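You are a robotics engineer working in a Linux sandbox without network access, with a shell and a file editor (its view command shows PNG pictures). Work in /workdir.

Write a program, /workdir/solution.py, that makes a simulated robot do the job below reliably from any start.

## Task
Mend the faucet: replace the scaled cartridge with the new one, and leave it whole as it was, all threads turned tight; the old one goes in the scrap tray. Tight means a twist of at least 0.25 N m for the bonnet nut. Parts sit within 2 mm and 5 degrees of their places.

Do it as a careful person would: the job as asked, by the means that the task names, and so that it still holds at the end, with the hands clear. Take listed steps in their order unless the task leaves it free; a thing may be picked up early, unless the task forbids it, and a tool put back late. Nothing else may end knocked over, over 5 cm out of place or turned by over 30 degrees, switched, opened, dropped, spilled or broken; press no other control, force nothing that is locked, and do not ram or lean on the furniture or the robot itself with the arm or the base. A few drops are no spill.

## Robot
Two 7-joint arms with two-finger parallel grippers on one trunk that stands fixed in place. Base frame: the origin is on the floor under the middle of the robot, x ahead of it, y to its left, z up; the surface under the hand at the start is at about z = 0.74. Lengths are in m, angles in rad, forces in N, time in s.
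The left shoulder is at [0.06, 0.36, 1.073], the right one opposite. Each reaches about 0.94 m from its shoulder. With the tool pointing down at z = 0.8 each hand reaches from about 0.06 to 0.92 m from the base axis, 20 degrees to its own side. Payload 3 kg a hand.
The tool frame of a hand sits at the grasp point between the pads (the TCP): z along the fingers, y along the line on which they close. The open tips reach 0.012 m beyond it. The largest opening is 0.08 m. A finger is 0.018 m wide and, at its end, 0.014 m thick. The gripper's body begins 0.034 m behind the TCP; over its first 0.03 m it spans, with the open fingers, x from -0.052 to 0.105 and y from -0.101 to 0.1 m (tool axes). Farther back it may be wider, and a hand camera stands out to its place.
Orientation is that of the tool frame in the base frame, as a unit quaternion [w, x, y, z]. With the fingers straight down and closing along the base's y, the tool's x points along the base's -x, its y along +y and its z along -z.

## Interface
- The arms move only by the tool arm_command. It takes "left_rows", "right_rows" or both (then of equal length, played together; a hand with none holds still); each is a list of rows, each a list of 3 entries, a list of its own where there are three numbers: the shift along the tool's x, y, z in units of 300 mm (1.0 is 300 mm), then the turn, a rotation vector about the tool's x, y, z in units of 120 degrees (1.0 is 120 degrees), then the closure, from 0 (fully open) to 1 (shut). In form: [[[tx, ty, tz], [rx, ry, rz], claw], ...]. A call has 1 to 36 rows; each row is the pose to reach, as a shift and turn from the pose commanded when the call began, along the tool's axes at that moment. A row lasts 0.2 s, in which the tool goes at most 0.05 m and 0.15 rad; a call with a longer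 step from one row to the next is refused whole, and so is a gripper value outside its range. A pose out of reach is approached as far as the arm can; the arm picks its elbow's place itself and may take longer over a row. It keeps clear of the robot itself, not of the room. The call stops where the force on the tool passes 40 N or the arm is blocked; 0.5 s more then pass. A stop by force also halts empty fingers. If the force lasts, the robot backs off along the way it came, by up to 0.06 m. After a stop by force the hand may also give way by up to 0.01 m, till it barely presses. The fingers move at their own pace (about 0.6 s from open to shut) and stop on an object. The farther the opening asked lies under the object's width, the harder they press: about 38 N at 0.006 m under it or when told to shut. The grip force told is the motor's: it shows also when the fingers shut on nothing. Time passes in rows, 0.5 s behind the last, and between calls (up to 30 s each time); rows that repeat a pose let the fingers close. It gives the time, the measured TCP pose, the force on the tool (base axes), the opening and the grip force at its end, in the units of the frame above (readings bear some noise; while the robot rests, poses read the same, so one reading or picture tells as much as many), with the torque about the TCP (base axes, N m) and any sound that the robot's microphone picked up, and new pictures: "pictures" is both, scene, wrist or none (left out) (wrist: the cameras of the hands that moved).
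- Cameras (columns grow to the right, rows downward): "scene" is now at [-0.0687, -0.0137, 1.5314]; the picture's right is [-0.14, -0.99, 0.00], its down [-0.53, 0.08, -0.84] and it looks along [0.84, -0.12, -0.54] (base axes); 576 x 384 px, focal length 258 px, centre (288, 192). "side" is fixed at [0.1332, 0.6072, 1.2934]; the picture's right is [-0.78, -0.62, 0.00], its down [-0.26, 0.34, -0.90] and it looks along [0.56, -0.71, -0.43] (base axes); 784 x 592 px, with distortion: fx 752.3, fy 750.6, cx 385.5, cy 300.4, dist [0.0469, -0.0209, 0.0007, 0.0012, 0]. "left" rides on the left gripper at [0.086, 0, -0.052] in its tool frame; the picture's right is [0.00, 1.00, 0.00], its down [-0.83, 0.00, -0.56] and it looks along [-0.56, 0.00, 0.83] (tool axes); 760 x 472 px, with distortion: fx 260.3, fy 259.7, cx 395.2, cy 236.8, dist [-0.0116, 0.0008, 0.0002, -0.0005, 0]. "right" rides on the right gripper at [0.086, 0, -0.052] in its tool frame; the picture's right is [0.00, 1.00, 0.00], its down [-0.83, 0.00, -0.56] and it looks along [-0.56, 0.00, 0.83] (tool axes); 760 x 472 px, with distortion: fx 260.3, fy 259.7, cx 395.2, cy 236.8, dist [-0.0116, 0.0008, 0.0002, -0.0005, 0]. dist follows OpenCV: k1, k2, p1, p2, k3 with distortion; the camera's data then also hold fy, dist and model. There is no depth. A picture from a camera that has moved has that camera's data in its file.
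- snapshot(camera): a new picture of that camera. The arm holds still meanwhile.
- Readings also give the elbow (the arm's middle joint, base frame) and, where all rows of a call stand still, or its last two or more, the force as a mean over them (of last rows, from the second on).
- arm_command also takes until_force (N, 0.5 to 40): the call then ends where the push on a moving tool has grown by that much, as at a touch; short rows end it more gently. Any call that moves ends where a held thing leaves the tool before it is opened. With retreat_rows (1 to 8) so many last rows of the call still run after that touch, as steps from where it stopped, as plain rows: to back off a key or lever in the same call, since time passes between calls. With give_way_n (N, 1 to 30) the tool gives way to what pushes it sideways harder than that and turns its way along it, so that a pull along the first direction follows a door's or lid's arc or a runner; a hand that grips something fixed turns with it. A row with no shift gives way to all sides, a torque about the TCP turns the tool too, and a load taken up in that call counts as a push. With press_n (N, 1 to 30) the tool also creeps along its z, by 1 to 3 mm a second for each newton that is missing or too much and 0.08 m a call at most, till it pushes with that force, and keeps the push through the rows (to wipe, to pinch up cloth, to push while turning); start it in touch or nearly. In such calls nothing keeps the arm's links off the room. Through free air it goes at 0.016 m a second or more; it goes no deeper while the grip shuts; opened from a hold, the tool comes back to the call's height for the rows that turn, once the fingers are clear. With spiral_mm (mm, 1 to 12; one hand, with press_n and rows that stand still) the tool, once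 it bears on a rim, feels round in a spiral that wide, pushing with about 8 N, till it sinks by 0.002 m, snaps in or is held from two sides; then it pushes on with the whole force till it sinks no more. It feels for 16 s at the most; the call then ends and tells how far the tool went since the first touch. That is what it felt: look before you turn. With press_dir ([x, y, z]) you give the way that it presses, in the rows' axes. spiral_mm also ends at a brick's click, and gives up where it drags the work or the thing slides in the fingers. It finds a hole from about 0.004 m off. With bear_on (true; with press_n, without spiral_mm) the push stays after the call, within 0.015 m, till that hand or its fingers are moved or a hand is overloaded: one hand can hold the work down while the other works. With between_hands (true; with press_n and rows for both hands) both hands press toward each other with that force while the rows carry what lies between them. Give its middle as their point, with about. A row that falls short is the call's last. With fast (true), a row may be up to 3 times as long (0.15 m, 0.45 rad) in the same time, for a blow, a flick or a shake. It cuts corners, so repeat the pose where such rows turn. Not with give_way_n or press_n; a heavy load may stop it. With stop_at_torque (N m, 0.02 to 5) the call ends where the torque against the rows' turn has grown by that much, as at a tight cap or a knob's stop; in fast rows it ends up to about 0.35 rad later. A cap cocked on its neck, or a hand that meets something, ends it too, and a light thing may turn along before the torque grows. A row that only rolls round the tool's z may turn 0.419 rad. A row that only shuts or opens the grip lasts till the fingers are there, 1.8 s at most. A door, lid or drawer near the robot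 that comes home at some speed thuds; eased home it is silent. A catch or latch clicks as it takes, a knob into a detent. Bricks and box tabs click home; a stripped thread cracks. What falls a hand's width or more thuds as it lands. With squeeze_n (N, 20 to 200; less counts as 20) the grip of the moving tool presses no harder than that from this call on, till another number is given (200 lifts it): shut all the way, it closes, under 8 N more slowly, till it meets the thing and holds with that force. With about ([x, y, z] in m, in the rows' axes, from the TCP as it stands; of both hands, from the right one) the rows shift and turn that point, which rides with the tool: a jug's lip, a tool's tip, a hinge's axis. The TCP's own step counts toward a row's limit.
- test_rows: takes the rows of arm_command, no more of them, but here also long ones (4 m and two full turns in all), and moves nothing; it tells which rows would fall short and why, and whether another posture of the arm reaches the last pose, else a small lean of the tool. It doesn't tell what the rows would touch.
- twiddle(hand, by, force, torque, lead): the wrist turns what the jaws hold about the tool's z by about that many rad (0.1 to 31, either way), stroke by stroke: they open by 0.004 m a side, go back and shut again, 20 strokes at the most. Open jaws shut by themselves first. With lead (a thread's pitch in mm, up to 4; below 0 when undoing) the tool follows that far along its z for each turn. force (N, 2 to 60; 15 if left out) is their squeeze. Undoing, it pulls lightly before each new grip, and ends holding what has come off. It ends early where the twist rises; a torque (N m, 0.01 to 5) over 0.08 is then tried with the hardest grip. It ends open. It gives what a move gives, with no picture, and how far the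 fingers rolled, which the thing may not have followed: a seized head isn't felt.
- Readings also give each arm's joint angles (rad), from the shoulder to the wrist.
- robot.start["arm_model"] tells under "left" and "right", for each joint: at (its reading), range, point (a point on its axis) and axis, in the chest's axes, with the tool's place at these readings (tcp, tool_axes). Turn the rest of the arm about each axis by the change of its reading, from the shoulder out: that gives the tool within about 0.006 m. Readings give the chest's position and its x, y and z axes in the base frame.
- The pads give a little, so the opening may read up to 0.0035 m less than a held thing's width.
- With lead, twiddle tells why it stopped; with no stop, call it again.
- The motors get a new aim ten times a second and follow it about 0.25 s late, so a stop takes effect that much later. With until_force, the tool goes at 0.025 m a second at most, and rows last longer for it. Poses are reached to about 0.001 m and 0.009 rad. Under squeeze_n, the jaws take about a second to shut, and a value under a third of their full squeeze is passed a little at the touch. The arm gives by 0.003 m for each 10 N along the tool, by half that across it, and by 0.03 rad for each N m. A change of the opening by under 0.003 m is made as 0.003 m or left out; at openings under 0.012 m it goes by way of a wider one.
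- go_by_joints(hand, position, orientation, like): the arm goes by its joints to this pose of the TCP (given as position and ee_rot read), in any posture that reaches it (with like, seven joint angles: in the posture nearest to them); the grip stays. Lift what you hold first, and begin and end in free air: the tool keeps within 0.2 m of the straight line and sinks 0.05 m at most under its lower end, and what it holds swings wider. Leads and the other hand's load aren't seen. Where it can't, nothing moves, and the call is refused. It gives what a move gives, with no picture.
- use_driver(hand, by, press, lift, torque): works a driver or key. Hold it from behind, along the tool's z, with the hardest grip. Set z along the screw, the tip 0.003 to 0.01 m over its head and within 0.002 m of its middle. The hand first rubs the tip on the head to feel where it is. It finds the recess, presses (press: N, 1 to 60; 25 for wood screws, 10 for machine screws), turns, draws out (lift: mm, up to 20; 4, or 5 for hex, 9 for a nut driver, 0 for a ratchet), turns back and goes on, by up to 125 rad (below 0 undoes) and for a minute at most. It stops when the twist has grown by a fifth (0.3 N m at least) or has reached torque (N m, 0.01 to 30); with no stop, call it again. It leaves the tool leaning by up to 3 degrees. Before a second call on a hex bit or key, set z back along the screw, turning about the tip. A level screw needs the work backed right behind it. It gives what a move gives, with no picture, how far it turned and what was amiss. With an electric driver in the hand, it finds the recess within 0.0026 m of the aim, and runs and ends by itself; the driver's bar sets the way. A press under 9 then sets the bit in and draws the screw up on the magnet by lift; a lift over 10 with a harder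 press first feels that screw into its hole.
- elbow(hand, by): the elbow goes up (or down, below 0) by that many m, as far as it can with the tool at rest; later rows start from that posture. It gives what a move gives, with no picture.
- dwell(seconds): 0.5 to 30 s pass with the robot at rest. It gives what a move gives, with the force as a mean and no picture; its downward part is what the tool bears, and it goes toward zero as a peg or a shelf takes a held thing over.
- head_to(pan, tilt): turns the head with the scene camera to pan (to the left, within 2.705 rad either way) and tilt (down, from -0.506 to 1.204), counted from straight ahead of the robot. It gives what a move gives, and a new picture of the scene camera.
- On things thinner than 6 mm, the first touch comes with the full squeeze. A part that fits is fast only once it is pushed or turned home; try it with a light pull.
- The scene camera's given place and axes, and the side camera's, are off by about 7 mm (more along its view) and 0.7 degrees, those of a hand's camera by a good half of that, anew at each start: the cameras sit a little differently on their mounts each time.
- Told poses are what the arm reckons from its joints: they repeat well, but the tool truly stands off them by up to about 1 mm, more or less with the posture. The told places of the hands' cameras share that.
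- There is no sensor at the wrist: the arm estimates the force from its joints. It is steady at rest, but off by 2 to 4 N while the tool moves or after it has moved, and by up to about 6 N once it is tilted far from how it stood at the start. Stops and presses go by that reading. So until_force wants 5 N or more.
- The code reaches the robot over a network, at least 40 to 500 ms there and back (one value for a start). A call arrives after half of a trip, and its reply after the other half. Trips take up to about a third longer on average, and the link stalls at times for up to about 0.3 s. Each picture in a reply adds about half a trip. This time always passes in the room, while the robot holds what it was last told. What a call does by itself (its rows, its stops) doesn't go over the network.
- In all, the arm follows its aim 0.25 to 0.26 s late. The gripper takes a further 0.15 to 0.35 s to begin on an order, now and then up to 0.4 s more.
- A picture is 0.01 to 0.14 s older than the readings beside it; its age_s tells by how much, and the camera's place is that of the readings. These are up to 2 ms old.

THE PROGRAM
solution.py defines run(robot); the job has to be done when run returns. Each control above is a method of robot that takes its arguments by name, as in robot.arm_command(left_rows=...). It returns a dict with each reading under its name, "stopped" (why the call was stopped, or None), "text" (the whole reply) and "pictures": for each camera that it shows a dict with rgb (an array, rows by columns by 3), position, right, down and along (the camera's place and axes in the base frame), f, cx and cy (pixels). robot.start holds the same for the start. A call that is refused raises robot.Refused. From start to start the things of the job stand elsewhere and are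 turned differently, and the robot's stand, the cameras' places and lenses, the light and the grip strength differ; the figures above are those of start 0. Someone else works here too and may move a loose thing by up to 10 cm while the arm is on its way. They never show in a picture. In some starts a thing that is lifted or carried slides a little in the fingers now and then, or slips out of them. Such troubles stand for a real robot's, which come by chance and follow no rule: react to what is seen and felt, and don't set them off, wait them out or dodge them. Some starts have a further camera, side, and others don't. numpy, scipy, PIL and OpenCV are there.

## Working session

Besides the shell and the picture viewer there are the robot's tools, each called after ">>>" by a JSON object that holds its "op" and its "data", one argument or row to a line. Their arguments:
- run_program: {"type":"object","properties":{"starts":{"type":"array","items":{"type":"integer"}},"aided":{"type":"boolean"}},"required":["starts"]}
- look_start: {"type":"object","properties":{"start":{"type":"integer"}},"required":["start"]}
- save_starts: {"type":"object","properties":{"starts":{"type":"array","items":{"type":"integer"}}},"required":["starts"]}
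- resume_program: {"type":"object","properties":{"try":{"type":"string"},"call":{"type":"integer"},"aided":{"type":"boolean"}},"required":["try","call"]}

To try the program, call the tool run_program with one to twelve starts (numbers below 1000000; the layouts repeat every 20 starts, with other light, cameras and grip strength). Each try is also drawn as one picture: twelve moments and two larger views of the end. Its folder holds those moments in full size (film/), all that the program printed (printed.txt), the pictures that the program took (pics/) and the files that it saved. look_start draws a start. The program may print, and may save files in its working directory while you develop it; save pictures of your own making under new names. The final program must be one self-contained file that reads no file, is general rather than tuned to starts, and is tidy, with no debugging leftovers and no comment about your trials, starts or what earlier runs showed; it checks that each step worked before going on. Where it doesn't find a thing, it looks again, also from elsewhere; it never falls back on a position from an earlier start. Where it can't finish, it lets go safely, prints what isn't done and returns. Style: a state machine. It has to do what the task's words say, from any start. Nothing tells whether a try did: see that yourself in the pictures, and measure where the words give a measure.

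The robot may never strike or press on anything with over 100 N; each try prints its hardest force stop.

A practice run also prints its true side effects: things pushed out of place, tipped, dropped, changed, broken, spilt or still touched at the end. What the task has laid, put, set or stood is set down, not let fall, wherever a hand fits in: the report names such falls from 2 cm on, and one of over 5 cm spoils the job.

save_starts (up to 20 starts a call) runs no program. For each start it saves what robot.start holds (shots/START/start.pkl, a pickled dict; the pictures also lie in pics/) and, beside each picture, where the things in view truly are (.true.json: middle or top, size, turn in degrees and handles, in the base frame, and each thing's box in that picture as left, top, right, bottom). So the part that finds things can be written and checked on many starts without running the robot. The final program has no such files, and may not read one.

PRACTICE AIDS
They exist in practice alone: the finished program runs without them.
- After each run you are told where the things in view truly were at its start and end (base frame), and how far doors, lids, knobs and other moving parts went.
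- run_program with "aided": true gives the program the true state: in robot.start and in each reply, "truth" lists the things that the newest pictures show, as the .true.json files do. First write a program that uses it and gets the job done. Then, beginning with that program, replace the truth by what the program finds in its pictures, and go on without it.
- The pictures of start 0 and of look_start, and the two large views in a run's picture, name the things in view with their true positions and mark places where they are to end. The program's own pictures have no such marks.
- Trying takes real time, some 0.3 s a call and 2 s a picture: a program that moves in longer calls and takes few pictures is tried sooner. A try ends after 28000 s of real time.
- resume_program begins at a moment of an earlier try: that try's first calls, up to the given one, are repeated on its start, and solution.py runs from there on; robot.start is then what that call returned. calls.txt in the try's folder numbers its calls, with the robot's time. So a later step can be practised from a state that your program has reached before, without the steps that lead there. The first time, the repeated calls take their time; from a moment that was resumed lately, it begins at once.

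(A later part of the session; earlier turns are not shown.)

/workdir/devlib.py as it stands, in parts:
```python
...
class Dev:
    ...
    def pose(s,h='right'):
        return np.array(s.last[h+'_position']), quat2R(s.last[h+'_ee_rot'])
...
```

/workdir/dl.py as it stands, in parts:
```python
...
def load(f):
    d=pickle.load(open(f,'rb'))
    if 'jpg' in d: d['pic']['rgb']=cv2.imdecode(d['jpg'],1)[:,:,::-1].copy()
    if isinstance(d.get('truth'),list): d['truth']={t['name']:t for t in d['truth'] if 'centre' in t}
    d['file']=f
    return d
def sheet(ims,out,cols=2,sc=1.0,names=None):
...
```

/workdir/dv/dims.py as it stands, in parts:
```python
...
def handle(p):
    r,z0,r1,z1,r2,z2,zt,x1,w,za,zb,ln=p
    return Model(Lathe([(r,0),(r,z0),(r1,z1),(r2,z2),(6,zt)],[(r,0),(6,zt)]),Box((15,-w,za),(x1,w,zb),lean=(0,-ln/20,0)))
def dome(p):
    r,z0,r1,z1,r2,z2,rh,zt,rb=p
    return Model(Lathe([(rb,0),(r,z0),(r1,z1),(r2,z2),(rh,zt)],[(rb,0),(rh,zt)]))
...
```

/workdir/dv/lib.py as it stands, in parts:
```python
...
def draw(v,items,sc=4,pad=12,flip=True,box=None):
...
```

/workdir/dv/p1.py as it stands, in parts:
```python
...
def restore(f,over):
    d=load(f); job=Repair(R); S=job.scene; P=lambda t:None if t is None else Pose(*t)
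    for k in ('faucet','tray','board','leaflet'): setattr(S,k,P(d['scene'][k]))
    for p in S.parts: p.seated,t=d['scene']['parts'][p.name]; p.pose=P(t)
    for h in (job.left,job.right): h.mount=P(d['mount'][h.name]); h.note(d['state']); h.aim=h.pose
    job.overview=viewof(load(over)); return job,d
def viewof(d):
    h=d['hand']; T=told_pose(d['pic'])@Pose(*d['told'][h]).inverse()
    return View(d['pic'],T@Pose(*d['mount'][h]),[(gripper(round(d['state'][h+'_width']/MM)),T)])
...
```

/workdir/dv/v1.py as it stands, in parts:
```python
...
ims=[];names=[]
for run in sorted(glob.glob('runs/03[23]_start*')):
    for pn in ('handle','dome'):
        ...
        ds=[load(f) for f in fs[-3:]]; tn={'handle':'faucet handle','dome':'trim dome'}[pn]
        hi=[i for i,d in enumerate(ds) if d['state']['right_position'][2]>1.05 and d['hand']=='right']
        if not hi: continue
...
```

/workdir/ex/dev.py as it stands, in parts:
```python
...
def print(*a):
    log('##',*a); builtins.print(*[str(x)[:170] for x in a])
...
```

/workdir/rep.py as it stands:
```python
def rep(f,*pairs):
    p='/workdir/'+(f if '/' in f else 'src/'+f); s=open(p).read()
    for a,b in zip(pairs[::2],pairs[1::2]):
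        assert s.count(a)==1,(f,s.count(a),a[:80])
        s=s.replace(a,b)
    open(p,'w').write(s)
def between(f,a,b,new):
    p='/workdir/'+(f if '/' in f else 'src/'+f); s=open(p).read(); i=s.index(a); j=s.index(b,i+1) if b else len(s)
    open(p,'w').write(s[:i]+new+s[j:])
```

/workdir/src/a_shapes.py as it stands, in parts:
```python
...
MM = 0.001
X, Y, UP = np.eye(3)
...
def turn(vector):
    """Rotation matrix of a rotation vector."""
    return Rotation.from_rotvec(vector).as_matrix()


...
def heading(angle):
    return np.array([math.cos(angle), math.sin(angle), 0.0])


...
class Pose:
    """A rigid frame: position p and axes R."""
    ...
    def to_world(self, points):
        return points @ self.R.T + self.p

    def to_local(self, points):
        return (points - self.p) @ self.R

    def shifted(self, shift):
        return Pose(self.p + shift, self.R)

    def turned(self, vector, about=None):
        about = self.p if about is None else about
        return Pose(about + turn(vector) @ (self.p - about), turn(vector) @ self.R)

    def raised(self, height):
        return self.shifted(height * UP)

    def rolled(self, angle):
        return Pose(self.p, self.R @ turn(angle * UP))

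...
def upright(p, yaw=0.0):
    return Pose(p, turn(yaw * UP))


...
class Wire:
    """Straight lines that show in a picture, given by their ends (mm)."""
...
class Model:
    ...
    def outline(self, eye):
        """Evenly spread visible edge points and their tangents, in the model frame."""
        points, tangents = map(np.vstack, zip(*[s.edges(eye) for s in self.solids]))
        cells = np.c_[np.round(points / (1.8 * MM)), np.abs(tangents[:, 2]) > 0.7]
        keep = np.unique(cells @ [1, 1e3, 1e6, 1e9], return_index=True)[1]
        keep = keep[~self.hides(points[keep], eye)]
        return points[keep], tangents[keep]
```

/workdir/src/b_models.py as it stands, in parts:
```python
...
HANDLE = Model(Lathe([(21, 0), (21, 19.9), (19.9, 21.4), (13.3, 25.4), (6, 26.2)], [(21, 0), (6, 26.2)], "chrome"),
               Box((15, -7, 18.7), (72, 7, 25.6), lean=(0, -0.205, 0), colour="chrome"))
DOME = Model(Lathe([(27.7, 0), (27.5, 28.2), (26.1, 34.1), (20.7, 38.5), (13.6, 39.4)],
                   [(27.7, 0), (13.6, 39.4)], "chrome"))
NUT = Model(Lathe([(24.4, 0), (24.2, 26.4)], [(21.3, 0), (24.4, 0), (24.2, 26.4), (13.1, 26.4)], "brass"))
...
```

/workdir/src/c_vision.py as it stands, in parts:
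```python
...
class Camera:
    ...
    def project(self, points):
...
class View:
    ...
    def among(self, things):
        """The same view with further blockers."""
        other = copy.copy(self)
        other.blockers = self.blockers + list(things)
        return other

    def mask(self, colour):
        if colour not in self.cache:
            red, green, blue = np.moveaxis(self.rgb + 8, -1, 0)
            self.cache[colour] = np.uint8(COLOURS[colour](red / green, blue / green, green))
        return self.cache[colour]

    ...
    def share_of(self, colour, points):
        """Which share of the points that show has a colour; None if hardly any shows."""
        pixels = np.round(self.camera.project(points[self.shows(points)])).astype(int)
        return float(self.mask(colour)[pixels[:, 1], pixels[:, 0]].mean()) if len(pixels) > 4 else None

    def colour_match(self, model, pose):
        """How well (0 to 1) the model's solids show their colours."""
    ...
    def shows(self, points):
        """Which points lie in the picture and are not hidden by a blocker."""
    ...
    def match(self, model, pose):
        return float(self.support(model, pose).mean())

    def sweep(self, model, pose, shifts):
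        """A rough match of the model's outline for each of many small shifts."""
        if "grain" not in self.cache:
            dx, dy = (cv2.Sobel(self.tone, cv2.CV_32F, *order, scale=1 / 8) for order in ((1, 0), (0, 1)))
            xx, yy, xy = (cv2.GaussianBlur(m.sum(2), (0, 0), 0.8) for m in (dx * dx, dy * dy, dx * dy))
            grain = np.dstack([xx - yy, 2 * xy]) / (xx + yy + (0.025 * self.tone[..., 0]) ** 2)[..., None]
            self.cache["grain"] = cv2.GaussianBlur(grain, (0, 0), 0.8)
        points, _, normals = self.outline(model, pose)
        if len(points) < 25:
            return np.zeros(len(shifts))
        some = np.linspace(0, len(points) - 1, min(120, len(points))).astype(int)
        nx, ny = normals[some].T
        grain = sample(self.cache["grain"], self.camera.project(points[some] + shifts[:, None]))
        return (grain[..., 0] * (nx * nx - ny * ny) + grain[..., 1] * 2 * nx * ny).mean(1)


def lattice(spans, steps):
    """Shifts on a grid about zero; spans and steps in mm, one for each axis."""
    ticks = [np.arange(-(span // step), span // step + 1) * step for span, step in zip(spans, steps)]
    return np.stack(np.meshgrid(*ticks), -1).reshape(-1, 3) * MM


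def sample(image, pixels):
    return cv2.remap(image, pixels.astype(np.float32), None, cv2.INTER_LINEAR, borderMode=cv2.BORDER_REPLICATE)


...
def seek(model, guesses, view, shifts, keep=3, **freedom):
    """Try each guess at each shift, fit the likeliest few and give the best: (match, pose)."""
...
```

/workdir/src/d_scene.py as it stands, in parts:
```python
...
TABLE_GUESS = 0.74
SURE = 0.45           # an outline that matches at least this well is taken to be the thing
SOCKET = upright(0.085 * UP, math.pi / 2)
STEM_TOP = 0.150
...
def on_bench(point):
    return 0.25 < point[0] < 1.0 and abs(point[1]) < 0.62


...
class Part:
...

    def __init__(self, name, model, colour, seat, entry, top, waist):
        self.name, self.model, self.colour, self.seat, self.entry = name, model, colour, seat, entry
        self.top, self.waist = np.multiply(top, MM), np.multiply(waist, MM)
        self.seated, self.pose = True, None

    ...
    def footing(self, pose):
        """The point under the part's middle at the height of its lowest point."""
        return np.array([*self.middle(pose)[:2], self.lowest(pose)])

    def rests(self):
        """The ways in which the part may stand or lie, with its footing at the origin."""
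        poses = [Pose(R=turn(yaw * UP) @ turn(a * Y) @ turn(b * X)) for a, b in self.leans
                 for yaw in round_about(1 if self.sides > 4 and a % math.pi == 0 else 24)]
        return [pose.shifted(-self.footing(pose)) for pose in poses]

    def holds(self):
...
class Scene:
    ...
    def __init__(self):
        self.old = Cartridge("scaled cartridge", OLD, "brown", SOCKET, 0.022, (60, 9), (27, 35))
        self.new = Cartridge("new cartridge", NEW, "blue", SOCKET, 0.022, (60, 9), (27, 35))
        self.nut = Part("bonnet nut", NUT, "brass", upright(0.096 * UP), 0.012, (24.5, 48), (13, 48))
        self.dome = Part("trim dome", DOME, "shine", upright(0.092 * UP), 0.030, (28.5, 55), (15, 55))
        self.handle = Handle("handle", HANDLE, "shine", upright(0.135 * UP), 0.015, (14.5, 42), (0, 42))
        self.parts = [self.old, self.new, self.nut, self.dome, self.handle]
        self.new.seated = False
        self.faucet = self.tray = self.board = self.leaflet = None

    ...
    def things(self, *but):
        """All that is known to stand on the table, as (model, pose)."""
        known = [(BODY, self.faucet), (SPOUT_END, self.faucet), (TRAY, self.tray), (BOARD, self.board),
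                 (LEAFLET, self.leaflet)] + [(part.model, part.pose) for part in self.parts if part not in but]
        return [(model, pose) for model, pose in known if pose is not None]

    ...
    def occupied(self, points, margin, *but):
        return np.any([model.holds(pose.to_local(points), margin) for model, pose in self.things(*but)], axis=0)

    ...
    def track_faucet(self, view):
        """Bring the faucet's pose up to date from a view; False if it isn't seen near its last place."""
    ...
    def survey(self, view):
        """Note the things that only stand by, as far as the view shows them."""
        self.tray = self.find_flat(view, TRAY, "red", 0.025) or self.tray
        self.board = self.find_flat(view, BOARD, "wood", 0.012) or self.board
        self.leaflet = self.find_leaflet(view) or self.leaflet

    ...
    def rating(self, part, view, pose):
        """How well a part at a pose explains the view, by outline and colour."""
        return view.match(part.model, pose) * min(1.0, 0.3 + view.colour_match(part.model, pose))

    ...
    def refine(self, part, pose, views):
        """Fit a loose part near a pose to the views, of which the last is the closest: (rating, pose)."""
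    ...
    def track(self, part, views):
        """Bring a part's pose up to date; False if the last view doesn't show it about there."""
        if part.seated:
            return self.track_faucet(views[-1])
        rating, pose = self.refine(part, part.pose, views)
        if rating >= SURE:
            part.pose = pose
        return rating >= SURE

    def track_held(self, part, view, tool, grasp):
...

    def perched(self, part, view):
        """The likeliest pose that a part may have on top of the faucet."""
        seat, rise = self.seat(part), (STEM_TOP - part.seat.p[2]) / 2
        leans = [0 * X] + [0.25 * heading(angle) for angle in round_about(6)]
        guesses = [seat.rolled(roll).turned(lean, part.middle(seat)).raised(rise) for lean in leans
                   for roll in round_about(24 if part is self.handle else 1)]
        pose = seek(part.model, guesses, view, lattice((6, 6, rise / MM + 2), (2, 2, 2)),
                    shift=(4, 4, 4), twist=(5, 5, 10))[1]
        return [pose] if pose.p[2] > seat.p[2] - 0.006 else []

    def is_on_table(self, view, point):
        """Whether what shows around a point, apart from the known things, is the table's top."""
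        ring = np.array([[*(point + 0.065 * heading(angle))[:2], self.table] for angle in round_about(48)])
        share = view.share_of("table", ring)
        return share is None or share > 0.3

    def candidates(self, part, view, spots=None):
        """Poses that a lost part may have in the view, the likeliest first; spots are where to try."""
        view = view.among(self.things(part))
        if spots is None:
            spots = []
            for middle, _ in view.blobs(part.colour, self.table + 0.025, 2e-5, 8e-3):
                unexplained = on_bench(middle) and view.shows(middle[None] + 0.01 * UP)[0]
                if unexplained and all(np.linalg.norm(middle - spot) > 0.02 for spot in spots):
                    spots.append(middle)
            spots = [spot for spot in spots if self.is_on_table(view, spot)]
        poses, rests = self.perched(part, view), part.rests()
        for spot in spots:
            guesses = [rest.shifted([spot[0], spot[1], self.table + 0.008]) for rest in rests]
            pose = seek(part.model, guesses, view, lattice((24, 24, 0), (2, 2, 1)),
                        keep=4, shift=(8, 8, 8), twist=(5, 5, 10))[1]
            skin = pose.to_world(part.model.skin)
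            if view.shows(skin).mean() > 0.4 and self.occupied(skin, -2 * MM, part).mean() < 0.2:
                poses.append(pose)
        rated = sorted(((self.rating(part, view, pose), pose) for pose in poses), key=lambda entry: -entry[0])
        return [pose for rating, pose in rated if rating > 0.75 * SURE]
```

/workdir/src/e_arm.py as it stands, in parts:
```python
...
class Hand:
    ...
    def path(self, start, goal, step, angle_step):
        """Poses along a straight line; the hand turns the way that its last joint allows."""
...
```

View /tmp/a.png

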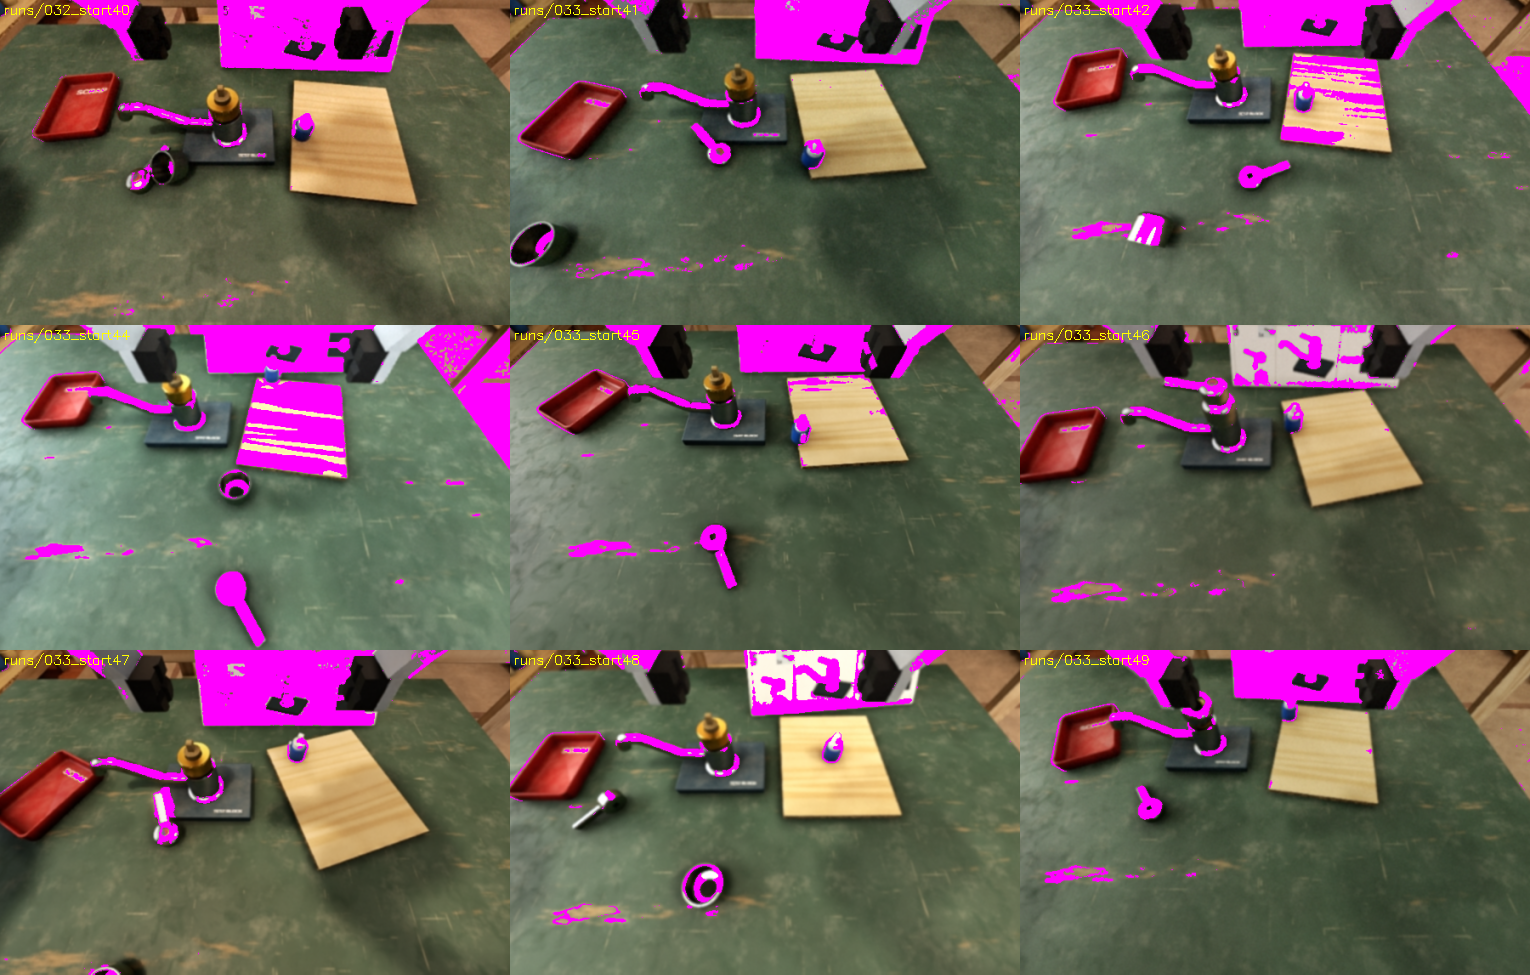

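```bash
cd /workdir && cat > dv/v2.py <<'EOF'
import sys; sys.path.insert(0,'/workdir')
from dv.p1 import *
ims=[];names=[]
for run in sorted(glob.glob('runs/03[23]_start*')):
    fs=sorted(glob.glob(f'{run}/*_dome.pkl')) or sorted(glob.glob(f'{run}/*_handle.pkl'))
    ds=[d for d in map(load,fs[-3:]) if d['state']['right_position'][2]>1.05]
    if not ds: continue
    job,_=restore(ds[-1]['file'],ds[-1]['file']); S=job.scene; S.handle.pose=S.dome.pose=None
    v=viewof(ds[-1]); S.track_faucet(v); S.survey(v); v=v.among(S.things())
    taken=np.zeros(v.rgb.shape[:2],np.uint8)
    for m,p in v.blockers:
        pts,tan=m.outline(p.to_local(v.camera.pose.p))
        for a,b in zip(v.camera.project(p.to_world(pts-0.004*tan)),v.camera.project(p.to_world(pts+0.004*tan))): cv2.line(taken,a.round().astype(int),b.round().astype(int),1,5)
    dx,dy=(cv2.Sobel(v.tone,cv2.CV_32F,*o,scale=1/8) for o in ((1,0),(0,1)))
    e=np.sqrt((dx*dx+dy*dy).sum(2))/v.tone[...,0]
    m=(e>0.1)&(taken==0)
    g=np.array([0.62,0,S.table+0.02])+lattice((380,620,0),(3,3,1)); sh=(len(np.unique(g[:,1])),len(np.unique(g[:,0])))
    E=(sample(np.float32(m),v.camera.project(g).reshape(*sh,2))*v.shows(g).reshape(sh)); E=cv2.GaussianBlur(np.float32(E),(0,0),6)
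    pk=(E==cv2.dilate(E,np.ones((13,13))))&(E>0.03); P=g.reshape(*sh,3)[pk]; val=E[pk]
    im=v.rgb.copy(); im[taken>0]*=0.5; im[m]=[255,0,255]; im=im.astype(np.uint8)[::-1,::-1].copy()
    for p,s in zip(P,val):
        if S.is_on_table(v,p): u=(np.array([759,471])-v.camera.project(p)).astype(int); cv2.circle(im,u,3,(255,255,0),-1); cv2.putText(im,f'{s*100:.0f}',u+5,0,0.5,(255,255,0),1)
    ims.append(im[90:,60:-100]); names.append(run)
sheet(ims[:9],'/tmp/a.png',3,0.85,names)
EOF
OMP_NUM_THREADS=1 python dv/v2.py
```

```text
(no output)
```

View /tmp/a.png

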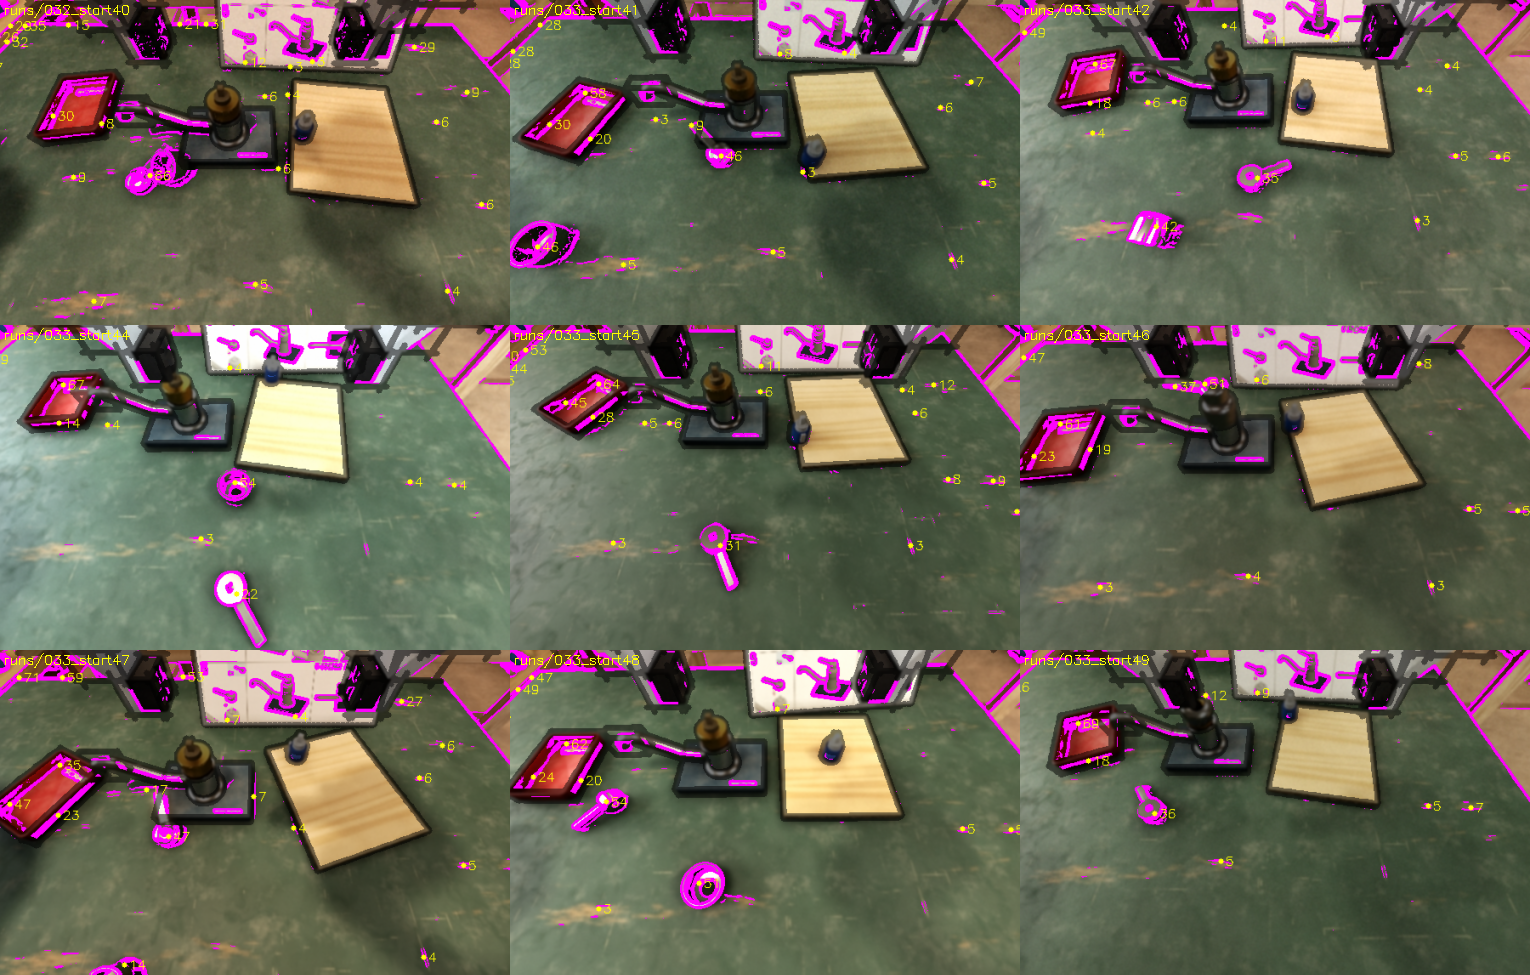

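```bash
cd /workdir && python - <<'EOF'
from rep import *
rep('c_vision.py','''    def sweep(self, model, pose, shifts):
        """A rough match of the model's outline for each of many small shifts."""
        if "grain" not in self.cache:
            dx, dy = (cv2.Sobel(self.tone, cv2.CV_32F, *order, scale=1 / 8) for order in ((1, 0), (0, 1)))
''','''    def slopes(self):
        return [cv2.Sobel(self.tone, cv2.CV_32F, *order, scale=1 / 8) for order in ((1, 0), (0, 1))]

    def clutter(self, grid):
        """The points of a grid around which there are strong edges that no blocker accounts for."""
        edges = np.uint8(np.linalg.norm(np.dstack(self.slopes()), axis=2) > 0.1 * self.tone[..., 0])
        edges &= 1 - cv2.morphologyEx(self.mask("red"), cv2.MORPH_OPEN, np.ones((3, 3), np.uint8))
        for model, pose in self.blockers:
            points, tangents = model.outline(pose.to_local(self.camera.pose.p))
            dashes = pose.to_world(np.stack([points - 4 * MM * tangents, points + 4 * MM * tangents], 1))
            cv2.polylines(edges, np.int32(self.camera.project(dashes).round()), False, 0, 5)
        seen = self.shows(grid.reshape(-1, 3)).reshape(grid.shape[:2])
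        density = cv2.GaussianBlur(sample(np.float32(edges), self.camera.project(grid)) * seen, (0, 0), 6)
        return grid[(density == cv2.dilate(density, np.ones((13, 13)))) & (density > 0.12)]

    def sweep(self, model, pose, shifts):
        """A rough match of the model's outline for each of many small shifts."""
        if "grain" not in self.cache:
            dx, dy = self.slopes()
''')
between('d_scene.py','    def perched(self',None,'''    def perched(self, part, view):
        """Poses that a part may have on top of the faucet."""
        seat, rise, poses = self.seat(part), (STEM_TOP - part.seat.p[2]) / 2, []
        rolls = round_about(24 if part is self.handle else 1)
        for tilt, sides in ((0, 1), (0.25, 6), (0.55, 12))[:2 if part is self.handle else 3]:
            guesses = [seat.rolled(roll).turned(tilt * heading(angle), part.middle(seat)).raised(rise)
                       for angle in round_about(sides) for roll in rolls]
            poses.append(seek(part.model, guesses, view, lattice((4 + 16 * tilt, 4 + 16 * tilt, rise / MM + 2), (2, 2, 2)),
                              shift=(4, 4, 4), twist=(5, 5, 10))[1])
        return [pose for pose in poses if pose.p[2] > seat.p[2] - 0.006]

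    def strewn(self, part, view, spot, rise):
        """Poses that a part may have near a spot, on the table or up to rise mm above it."""
        shifts = lattice((30, 30, rise / 2), (2, 2, 9)) + [spot[0], spot[1], self.table + rise / 2 * MM]
        poses = [seek(part.model, rests, view, shifts, keep=2, shift=(6, 6, 1 + rise / 3), twist=(5, 5, 10))[1]
                 for rests in part.rests()]
        skins = [pose.to_world(part.model.skin) for pose in poses]
        return [pose for pose, skin in zip(poses, skins)
                if view.shows(skin).mean() > 0.4 and self.occupied(skin, -2 * MM, part).mean() < 0.5]

    def likeliest(self, part, view, poses, count):
        rated = sorted(((self.rating(part, view, pose), pose) for pose in poses), key=lambda entry: -entry[0])
        return [pose for rating, pose in rated[:count] if rating > HUNCH]

    def is_on_table(self, view, point):
        """Whether what shows around a point, apart from the known things, is the table's top."""
        ring = np.array([[*(point + 0.065 * heading(angle))[:2], self.table] for angle in round_about(48)])
        share = view.share_of("table", ring)
        return share is None or share > 0.45

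    def candidates(self, part, view):
        """Where a view from high up may show a lost part, the likeliest places first."""
        view = view.among(self.things(part))
        x, y = np.meshgrid(np.arange(*BENCH[0], 0.003), np.arange(*BENCH[1], 0.003))
        spots = view.clutter(np.stack([x, y, 0 * x + self.table + 0.02], -1))
        places = [self.perched(part, view)] + [self.strewn(part, view, spot, 6) for spot in spots
                                               if self.is_on_table(view, spot)]
        return self.likeliest(part, view, [p for poses in places for p in self.likeliest(part, view, poses, 1)], 3)

    def identify(self, part, guess, views):
        """The pose of a part that close views show near a guess; None if they don't."""
        guesses, middle = [guess], part.middle(guess)
        for view in (view.among(self.things(part)) for view in views):
            is_high = middle[2] > self.table + 0.07
            poses = self.perched(part, view) if is_high else self.strewn(part, view, middle, 18)
            guesses += self.likeliest(part, view, poses, 3)
        fitted = [self.refine(part, pose, views)[1] for pose in guesses]
        ratings = [min(self.rating(part, view.among(self.things(part)), pose) for view in views) for pose in fitted]
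        return fitted[np.argmax(ratings)] if max(ratings) >= LIKELY else None
''')
rep('d_scene.py','''SURE = 0.45           # an outline that matches at least this well is taken to be the thing
''','''BENCH = ((0.25, 1.0), (-0.62, 0.62))      # the ranges of x and y in which things are looked for
SURE, LIKELY, HUNCH = 0.45, 0.38, 0.25    # how well an outline has to match
''','''    return 0.25 < point[0] < 1.0 and abs(point[1]) < 0.62
''','''    return all(low < value < high for value, (low, high) in zip(point, BENCH))
''','''        """The ways in which the part may stand or lie, with its footing at the origin."""
        poses = [Pose(R=turn(yaw * UP) @ turn(a * Y) @ turn(b * X)) for a, b in self.leans
                 for yaw in round_about(1 if self.sides > 4 and a % math.pi == 0 else 24)]
        return [pose.shifted(-self.footing(pose)) for pose in poses]
''','''        """For each way in which the part may stand or lie, its poses with the footing at the origin."""
        for a, b in self.leans:
            pose = Pose(R=turn(a * Y) @ turn(b * X))
            pose = pose.shifted(-self.footing(pose))
            yield [upright(0 * UP, yaw) @ pose for yaw in round_about(1 if self.sides > 4 and a % math.pi == 0 else 24)]
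''','''        if rating >= SURE:
            part.pose = pose
        return rating >= SURE
''','''        if rating >= LIKELY:
            part.pose = pose
        return rating >= LIKELY
''','name, model, colour, seat, entry, top, waist):','name, model, seat, entry, top, waist):','self.name, self.model, self.colour, self.seat, self.entry = name, model, colour, seat, entry','self.name, self.model, self.seat, self.entry = name, model, seat, entry',
'OLD, "brown", ','OLD, ','NEW, "blue", ','NEW, ','NUT, "brass", ','NUT, ','DOME, "shine", ','DOME, ','HANDLE, "shine", ','HANDLE, ')
rep('b_models.py','''colour="chrome"))
DOME''','''colour="chrome"),
               Wire([((x, y, -0.1), (-y, x, -0.1)) for x in (-4.6, 4.6) for y in (-4.6, 4.6)]))
DOME''','[(27.7, 0), (13.6, 39.4)]','[(25.3, 0), (27.7, 0), (13.6, 39.4)]')
EOF
cat > dv/v1.py <<'EOF'
# perception of dropped parts
import sys; sys.path.insert(0,'/workdir')
from dv.p1 import *
ims=[];names=[]
for run in sorted(glob.glob('runs/03[23]_start*')):
    for pn in ('handle','dome'):
        fs=sorted(glob.glob(f'{run}/*_{pn}.pkl'))
        if not fs: continue
        ds=[load(f) for f in fs[-3:]]; tn={'handle':'faucet handle','dome':'trim dome'}[pn]
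        hi=[i for i,d in enumerate(ds) if d['state']['right_position'][2]>1.05 and d['hand']=='right']
        if not hi: continue
        ds=ds[hi[-1]:]; t=ds[-1]['truth'].get(tn)
        if t and (t['centre'][2]<.7): continue
        job,_=restore(ds[0]['file'],ds[0]['file']); S=job.scene; part=getattr(S,pn); part.pose=None
        v0=viewof(ds[0]); S.track_faucet(v0); S.survey(v0)
        if pn=='dome' and 'faucet handle' in ds[0]['truth']:
            S.handle.pose=None; c=S.candidates(S.handle,v0); S.handle.pose=c[0] if c else None
        t0=time.time(); c=S.candidates(part,v0); views=[viewof(d) for d in ds[1:]]
        print(run[9:],pn,t and (t['centre'],t['tilt']),[(part.middle(p).round(3).tolist(),round(math.degrees(p.tilt)),round(S.rating(part,v0.among(S.things()),p),2)) for p in c[:3]],f'{time.time()-t0:.1f}s')
        if not views:
            ims.append(draw(v0,[(part.model,p) for p in c[:1]],sc=250)); names.append(run[14:]); continue
        g=min(c[:3],key=lambda p:np.linalg.norm(part.middle(p)-t['centre'])) if c else None
        if g is None: continue
        t0=time.time(); b=S.identify(part,g,views)
        if b is None: print('    none'); b=g
        else: print('    ',[(round(v.among(S.things()).match(part.model,b),2),round(v.colour_match(part.model,b),2)) for v in views],round(math.degrees(b.tilt)),'err',(b.to_world((part.model.low+part.model.high)/2)-t['centre'])*1000,f'{time.time()-t0:.1f}s')
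        for v in views: ims.append(draw(v,[(part.model,b)],sc=250)); names.append(run[14:])
sheet(ims,'/tmp/a.png',7,0.85,names)
EOF
OMP_NUM_THREADS=1 python dv/v1.py
```

```text
start40 handle ([0.563, 0.037, 0.756], 0) [([0.626, -0.095, 0.89], 13, 0.38), ([0.96, -0.038, 0.762], 89, 0.36), ([0.795, 0.496, 0.766], 86, 0.25)] 4.0s
start40 dome ([0.561, -0.004, 0.771], 141) [([0.978, -0.018, 0.768], 175, 0.41), ([0.954, 0.038, 0.768], 29, 0.38), ([0.782, 0.496, 0.764], 176, 0.28)] 3.0s
    none
start41 handle ([0.614, -0.04, 0.763], 10) [([0.847, 0.479, 0.765], 86, 0.28), ([0.671, -0.103, 0.891], 13, 0.26)] 2.9s
    none
start41 dome None [([0.973, 0.472, 0.765], 173, 0.28), ([0.852, 0.476, 0.765], 174, 0.27), ([0.678, -0.098, 0.851], 32, 0.26)] 2.1s
start42 handle ([0.559, -0.125, 0.753], 177) [([0.726, -0.058, 0.891], 3, 0.31)] 2.6s
    none
start42 dome ([0.469, 0.037, 0.768], 90) [([0.733, -0.05, 0.847], 14, 0.38)] 1.8s
    none
start44 handle ([0.403, -0.127, 0.753], 177) [([0.727, 0.008, 0.891], 1, 0.4)] 1.7s
    none
start44 dome ([0.576, -0.108, 0.759], 180) [([0.732, 0.001, 0.848], 15, 0.41), ([0.925, 0.587, 0.76], 175, 0.26)] 1.1s
    none
start45 handle ([0.462, -0.071, 0.753], 177) [([0.724, -0.059, 0.886], 18, 0.31)] 3.3s
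    none
start46 handle ([0.683, -0.023, 0.892], 0) [([0.682, -0.05, 0.891], 1, 0.57), ([0.817, 0.012, 0.757], 176, 0.37)] 2.6s
     [(0.68, 0.82), (0.6, 0.82)] 3 err [ 0.97 -1.22 -3.35] 2.3s
start47 handle ([0.569, 0.014, 0.764], 11) [([0.963, 0.03, 0.762], 89, 0.34), ([0.623, -0.056, 0.889], 14, 0.3), ([0.596, 0.048, 0.765], 96, 0.25)] 3.4s
     [(0.64, 0.83), (0.54, 0.84)] 11 err [-1.29 -0.16 -3.29] 1.3s
start47 dome ([0.346, 0.031, 0.759], 180) [([0.975, 0.373, 0.761], 173, 0.41), ([0.968, 0.046, 0.762], 167, 0.34)] 2.1s
    none
start48 handle ([0.58, 0.167, 0.756], 90) [] 2.5s
start48 dome None [([0.57, 0.114, 0.762], 169, 0.3)] 2.2s
start49 handle ([0.598, 0.1, 0.753], 177) [] 1.6s
start49 dome ([0.721, -0.005, 0.873], 32) [([0.734, 0.001, 0.865], 33, 0.62)] 0.8s
     [(0.55, 0.9), (0.62, 0.83)] 0 err [  9.28   4.45 -22.53] 1.6s
start50 handle ([0.393, -0.094, 0.753], 177) [([0.86, -0.048, 0.761], 86, 0.44)] 3.3s
    none
start50 dome ([0.479, -0.12, 0.759], 0) [([0.632, -0.046, 0.85], 32, 0.41), ([0.977, 0.378, 0.762], 177, 0.4), ([0.973, -0.022, 0.775], 30, 0.28)] 2.3s
start51 handle ([0.496, 0.046, 0.753], 177) [([0.679, -0.054, 0.89], 19, 0.3)] 2.5s
    none
start51 dome None [([0.697, -0.053, 0.861], 38, 0.47), ([0.444, -0.022, 0.772], 84, 0.29), ([0.969, 0.526, 0.775], 30, 0.26)] 1.6s
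```

View /tmp/a.png

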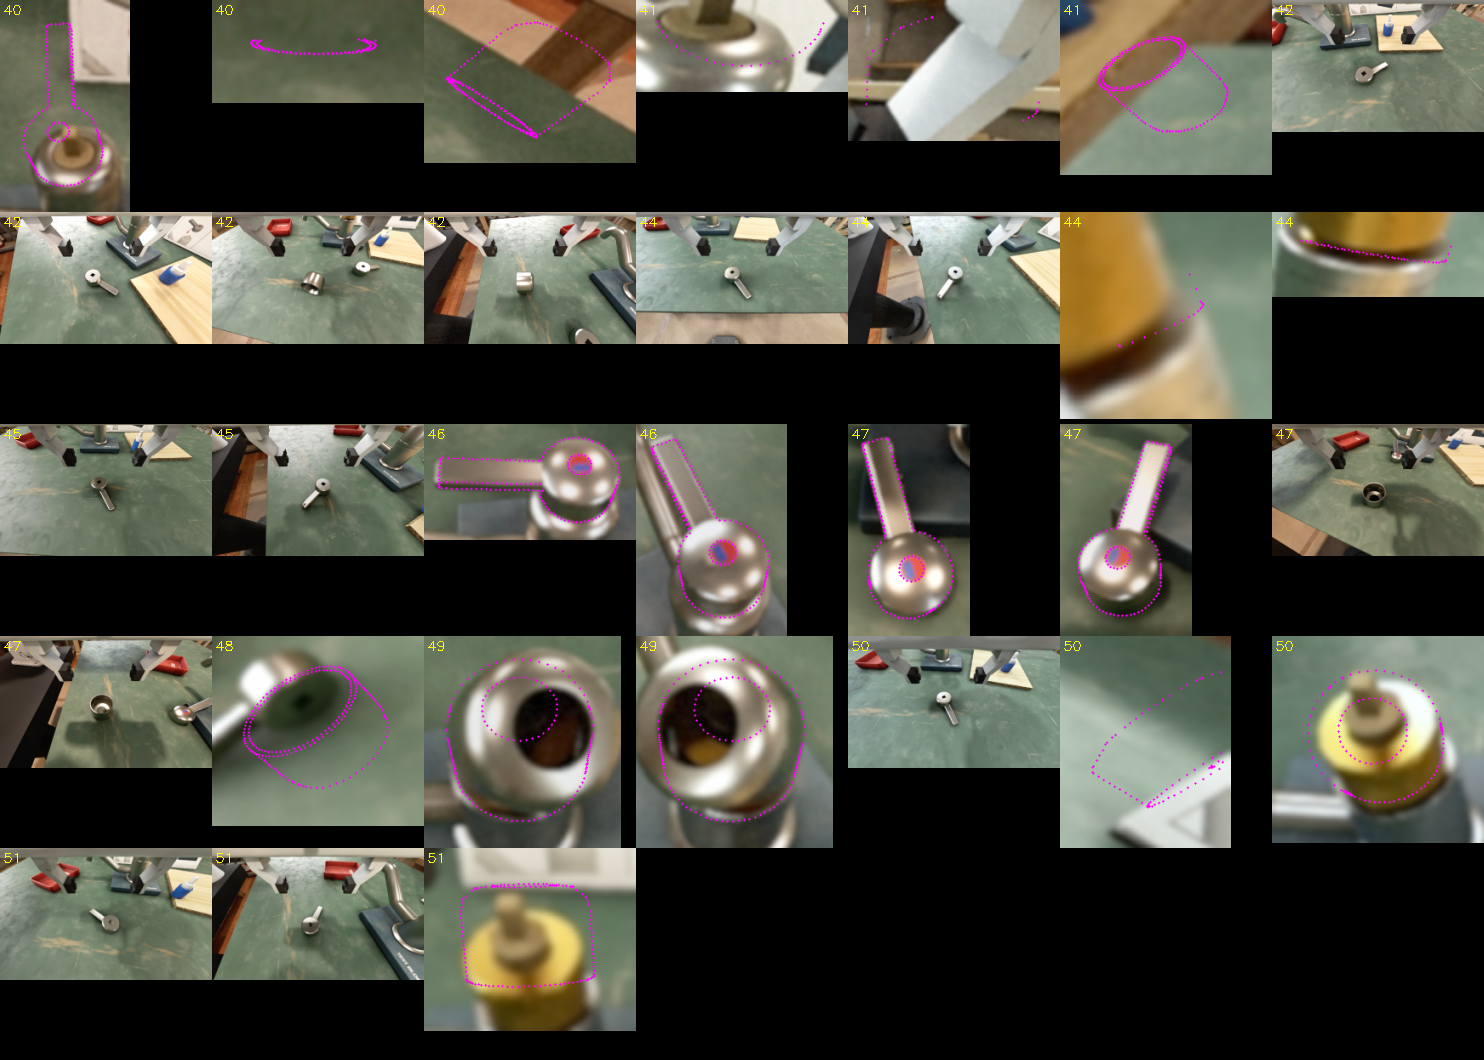

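```bash
cd /workdir && python - <<'EOF'
from rep import *
rep('d_scene.py','''        shifts = lattice((30, 30, rise / 2), (2, 2, 9)) + [spot[0], spot[1], self.table + rise / 2 * MM]
        poses = [seek(part.model, rests, view, shifts, keep=2, shift=(6, 6, 1 + rise / 3), twist=(5, 5, 10))[1]
                 for rests in part.rests()]
''','''        poses = [seek(part.model, rests, view, lattice((30, 30, rise / 2), (2, 2, 9)), keep=2,
                      shift=(6, 6, 1 + rise / 3), twist=(5, 5, 10))[1]
                 for rests in part.rests([spot[0], spot[1], self.table + rise / 2 * MM])]
''','''    def rests(self):
        """For each way in which the part may stand or lie, its poses with the footing at the origin."""''','''    def rests(self, spot):
        """For each way in which the part may stand or lie, its poses on a spot."""''','upright(0 * UP, yaw) @ pose','upright(spot, yaw) @ pose')
EOF
OMP_NUM_THREADS=1 python dv/v1.py
```

```text
start40 handle ([0.563, 0.037, 0.756], 0) [([0.541, 0.051, 0.758], 3, 0.6), ([0.896, -0.545, 0.763], 21, 0.46), ([0.626, -0.095, 0.89], 13, 0.38)] 8.7s
start40 dome ([0.561, -0.004, 0.771], 141) [([0.563, -0.003, 0.769], 140, 0.66), ([1.023, -0.01, 0.771], 147, 0.56), ([1.02, 0.087, 0.775], 26, 0.5)] 4.7s
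     [(0.8, 0.96), (0.53, 0.99)] 141 err [ 0.69  0.12 -1.47] 4.0s
start41 handle ([0.614, -0.04, 0.763], 10) [([0.592, -0.062, 0.762], 10, 0.66), ([0.946, 0.472, 0.757], 152, 0.49), ([0.851, 0.517, 0.756], 149, 0.26)] 5.4s
     [(0.6, 0.83), (0.62, 0.86)] 9 err [-0.67 -1.44 -2.06] 7.6s
start41 dome None [([0.446, 0.176, 0.761], 180, 0.78), ([0.975, 0.513, 0.775], 29, 0.67), ([0.888, 0.517, 0.773], 29, 0.6)] 4.6s
start42 handle ([0.559, -0.125, 0.753], 177) [([0.547, -0.104, 0.751], 176, 0.59), ([0.829, 0.562, 0.76], 14, 0.35), ([0.947, 0.576, 0.755], 154, 0.35)] 7.9s
     [(0.55, 1.0), (0.58, 1.0)] 175 err [-0.07 -0.04 -2.19] 7.7s
start42 dome ([0.469, 0.037, 0.768], 90) [([0.469, 0.034, 0.77], 90, 0.65), ([0.861, 0.585, 0.772], 27, 0.64), ([0.876, 0.563, 0.774], 28, 0.42)] 4.9s
     [(0.6, 1.0), (0.64, 0.99)] 89 err [ 0.11 -0.67 -1.18] 4.7s
start44 handle ([0.403, -0.127, 0.753], 177) [([0.425, -0.112, 0.759], 4, 0.65), ([0.939, 0.647, 0.762], 13, 0.46), ([0.727, 0.008, 0.891], 1, 0.4)] 5.3s
     [(0.55, 0.95), (0.55, 1.0)] 176 err [-1.02  0.38 -1.18] 8.2s
start44 dome ([0.576, -0.108, 0.759], 180) [([0.975, 0.625, 0.773], 26, 0.66), ([0.573, -0.109, 0.762], 180, 0.65), ([0.732, 0.001, 0.848], 14, 0.36)] 2.5s
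     [(0.64, 1.0), (0.68, 0.92)] 180 err [-2.11 -0.06  0.01] 5.6s
start45 handle ([0.462, -0.071, 0.753], 177) [([0.488, -0.059, 0.752], 174, 0.62), ([0.724, -0.059, 0.886], 18, 0.31), ([0.921, 0.577, 0.756], 154, 0.31)] 12.3s
     [(0.54, 1.0), (0.59, 1.0)] 176 err [ 1.45 -0.14 -0.53] 8.6s
start46 handle ([0.683, -0.023, 0.892], 0) [([0.682, -0.05, 0.891], 1, 0.57), ([0.859, 0.105, 0.758], 161, 0.47), ([0.873, 0.561, 0.761], 15, 0.43)] 10.0s
     [(0.68, 0.82), (0.6, 0.82)] 3 err [ 0.97 -1.22 -3.35] 3.3s
start47 handle ([0.569, 0.014, 0.764], 11) [([0.541, 0.004, 0.76], 10, 0.6), ([0.618, 0.039, 0.758], 2, 0.46), ([0.861, 0.564, 0.761], 15, 0.4)] 14.4s
     [(0.65, 0.83), (0.55, 0.84)] 11 err [-1.59 -0.35 -2.78] 8.4s
start47 dome ([0.346, 0.031, 0.759], 180) [([0.919, -0.534, 0.772], 90, 0.64), ([0.999, 0.099, 0.771], 148, 0.52), ([0.981, 0.425, 0.763], 177, 0.4)] 7.3s
    none
start48 handle ([0.58, 0.167, 0.756], 90) [([0.596, 0.145, 0.764], 87, 0.64), ([1.027, 0.531, 0.757], 154, 0.36), ([0.792, 0.562, 0.761], 14, 0.33)] 10.0s
     [(0.47, 1.0), (0.45, 1.0)] 87 err [ 0.17 -2.19 -0.46] 8.9s
start48 dome None [([0.456, -0.051, 0.773], 22, 0.69), ([0.754, 0.568, 0.77], 150, 0.47), ([0.965, 0.56, 0.773], 27, 0.44)] 8.8s
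start49 handle ([0.598, 0.1, 0.753], 177) [([0.576, 0.078, 0.754], 177, 0.63), ([0.933, 0.622, 0.756], 156, 0.31)] 6.2s
     [(0.6, 0.99), (0.58, 1.0)] 175 err [ 0.18 -0.34 -3.65] 9.7s
start49 dome ([0.721, -0.005, 0.873], 32) [([0.912, 0.611, 0.773], 26, 0.68), ([0.727, -0.004, 0.865], 31, 0.63), ([0.93, -0.003, 0.772], 29, 0.32)] 2.5s
     [(0.6, 0.92), (0.7, 0.88)] 32 err [ 0.15 -0.18 -3.77] 2.8s
start50 handle ([0.393, -0.094, 0.753], 177) [([0.377, -0.093, 0.764], 82, 0.65), ([0.864, 0.601, 0.761], 156, 0.5), ([0.989, 0.549, 0.758], 154, 0.47)] 14.3s
     [(0.61, 0.99), (0.56, 0.97)] 177 err [ 1.29  1.04 -3.9 ] 9.2s
start50 dome ([0.479, -0.12, 0.759], 0) [([0.804, 0.574, 0.773], 27, 0.82), ([1.006, 0.49, 0.773], 31, 0.7), ([1.027, 0.518, 0.768], 152, 0.67)] 8.2s
start51 handle ([0.496, 0.046, 0.753], 177) [([0.482, 0.02, 0.753], 176, 0.59), ([0.925, 0.588, 0.76], 154, 0.52), ([0.942, 0.578, 0.757], 155, 0.32)] 9.5s
     [(0.49, 1.0), (0.56, 1.0)] 174 err [-0.41 -0.57 -0.19] 9.6s
start51 dome None [([0.98, 0.562, 0.775], 28, 0.67), ([0.851, 0.562, 0.775], 28, 0.67), ([0.553, -0.054, 0.762], 178, 0.61)] 5.2s
```

```bash
cd /workdir && grep -B7 -A4 "missed the new" runs/030_start26/log.txt | cut -c1-210; echo; grep -B4 -A2 -E "c293 " runs/030_start21/log.txt | cut -c1-250; echo; grep -B3 -A3 -E "c54 " runs/030_start22/log.txt | cut -c1-250; cat runs/030_start21/printed.txt | tail -3; grep -c . runs/030_start21/calls.txt; sed -n 290,296p runs/030_start21/calls.txt
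```

```text
   c169 t281 r n2  p[0.7248, -0.1798, 0.8611] j567 [-0.017, 0.827, 0.99] w 0.0333 F[0.1, -0.2, -0.1] Tz 0.17  
   c170 t282 r n3 {'until_force': 12} p[0.7251, -0.1811, 0.8458] j567 [-0.03, 0.803, 0.934] w 0.0333 F[-1.5, 0.3, -0.7] Tz 0.08  
   c171 t284 r n7 {'until_force': 12} p[0.7259, -0.1808, 0.8118] j567 [-0.031, 0.752, 0.927] w 0.0333 F[-0.1, -0.3, -1.5] Tz 0.08  
   c172 pic 40 right 
  refine new cartridge r 0.69 [725.5 -180.4 751.0] yaw 52 tilt 0 ERR [1.3 -0.4 -1.0] yaw 0.5 tilt 0.0 true 0
   c173 t285 r n1 {'until_force': 12} p[0.7256, -0.18, 0.8106] j567 [-0.031, 0.75, 0.929] w 0.0333 F[-0.1, 0.0, -1.7] Tz 0.08  
   c174 t287 r n2  p[0.7256, -0.1799, 0.8108] j567 [-0.037, 0.752, 0.935] w 0.0227 F[-0.7, -0.4, -1.2] Tz 0.11  
## Trying to put the new cartridge in: the fingers missed the new cartridge
== RECOVER t 286.7
   c175 t288 r n2  p[0.7256, -0.1799, 0.8108] j567 [-0.037, 0.752, 0.935] w 0.0467 F[-0.6, -0.6, -1.7] Tz 0.1  
   c176 t290 r n4  p[0.7256, -0.1801, 0.8602] j567 [-0.033, 0.829, 0.932] w 0.0467 F[-0.2, -0.9, -1.2] Tz 0.0  
   c177 t291 r n2  p[0.7256, -0.18, 0.8604] j567 [-0.033, 0.829, 0.932] w 0.0797 F[-0.1, -0.9, -1.0] Tz 0.0  

   c290 t481 r n7 {'until_force': 12} p[0.4321, -0.1407, 0.7674] j567 [-0.248, 0.194, 0.185] w 0.0801 F[-0.1, -1.6, 0.4] Tz 0.15  
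   c291 pic 60 right 
  refine trim dome r 0.72 [432.5 -140.3 740.0] yaw 90 tilt 0 ERR [0.5 -0.3 -0.0] yaw -178.5 tilt 0.0 true 0
   c292 t482 r n1 {'until_force': 12} p[0.4324, -0.1408, 0.7689] j567 [-0.246, 0.195, 0.185] w 0.0801 F[-0.4, -0.7, 0.4] Tz 0.13  
   c293 t484 r n2  p[0.4319, -0.1408, 0.7689] j567 [-0.239, 0.195, 0.176] w 0.0546 F[0.0, -1.5, 2.4] Tz 0.06  stopped in row 1 (right hand): the force on the tool passed its limit at 40
   c294 t485 r n6 {'until_force': 12} p[0.4321, -0.141, 0.7944] j567 [-0.199, 0.257, 0.145] w 0.0543 F[-1.7, -0.7, 0.1] Tz -0.02  
   c295 pic 61 right 

   c52 pic 18 right 
  held trim dome m 0.80 [-0.4 -0.0 28.9] lean -0.2 shift [-0.0 0.0 0.0] rot 0 ERR [0.1 -0.0 0.2] yaw -178.7 tilt 0.3 true 0
   c53 t83 r n2 {'until_force': 12} p[0.4818, -0.0882, 0.7895] j567 [-0.253, 0.365, 0.232] w 0.0544 F[0.2, -0.1, 2.6] Tz -0.12  
   c54 t85 r n13 {'until_force': 6} p[0.4818, -0.0887, 0.7689] j567 [-0.272, 0.321, 0.253] w 0.0544 F[0.3, -0.4, 1.8] Tz -0.08  stopped in row 11 (right hand): the force on the tool passed its limit at 4
   c55 pic 19 right 
  held trim dome m 0.74 [-0.3 -0.0 28.9] lean -0.2 shift [0.1 0.0 0.0] rot 0 ERR [-0.0 0.5 0.3] yaw -179.2 tilt 0.2 true 0
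   c56 t87 r n2  p[0.482, -0.0887, 0.7689] j567 [-0.274, 0.321, 0.255] w 0.0783 F[0.6, -0.3, 2.0] Tz -0.1  
The faucet is mended.
[t 565 calls 347 pics 76 cpu 34]
347
290 480.9 s arm_command
291 481.0 s snapshot
292 482.1 s arm_command
293 483.6 s arm_command
294 485.4 s arm_command
295 485.5 s snapshot
296 487.3 s arm_command
```

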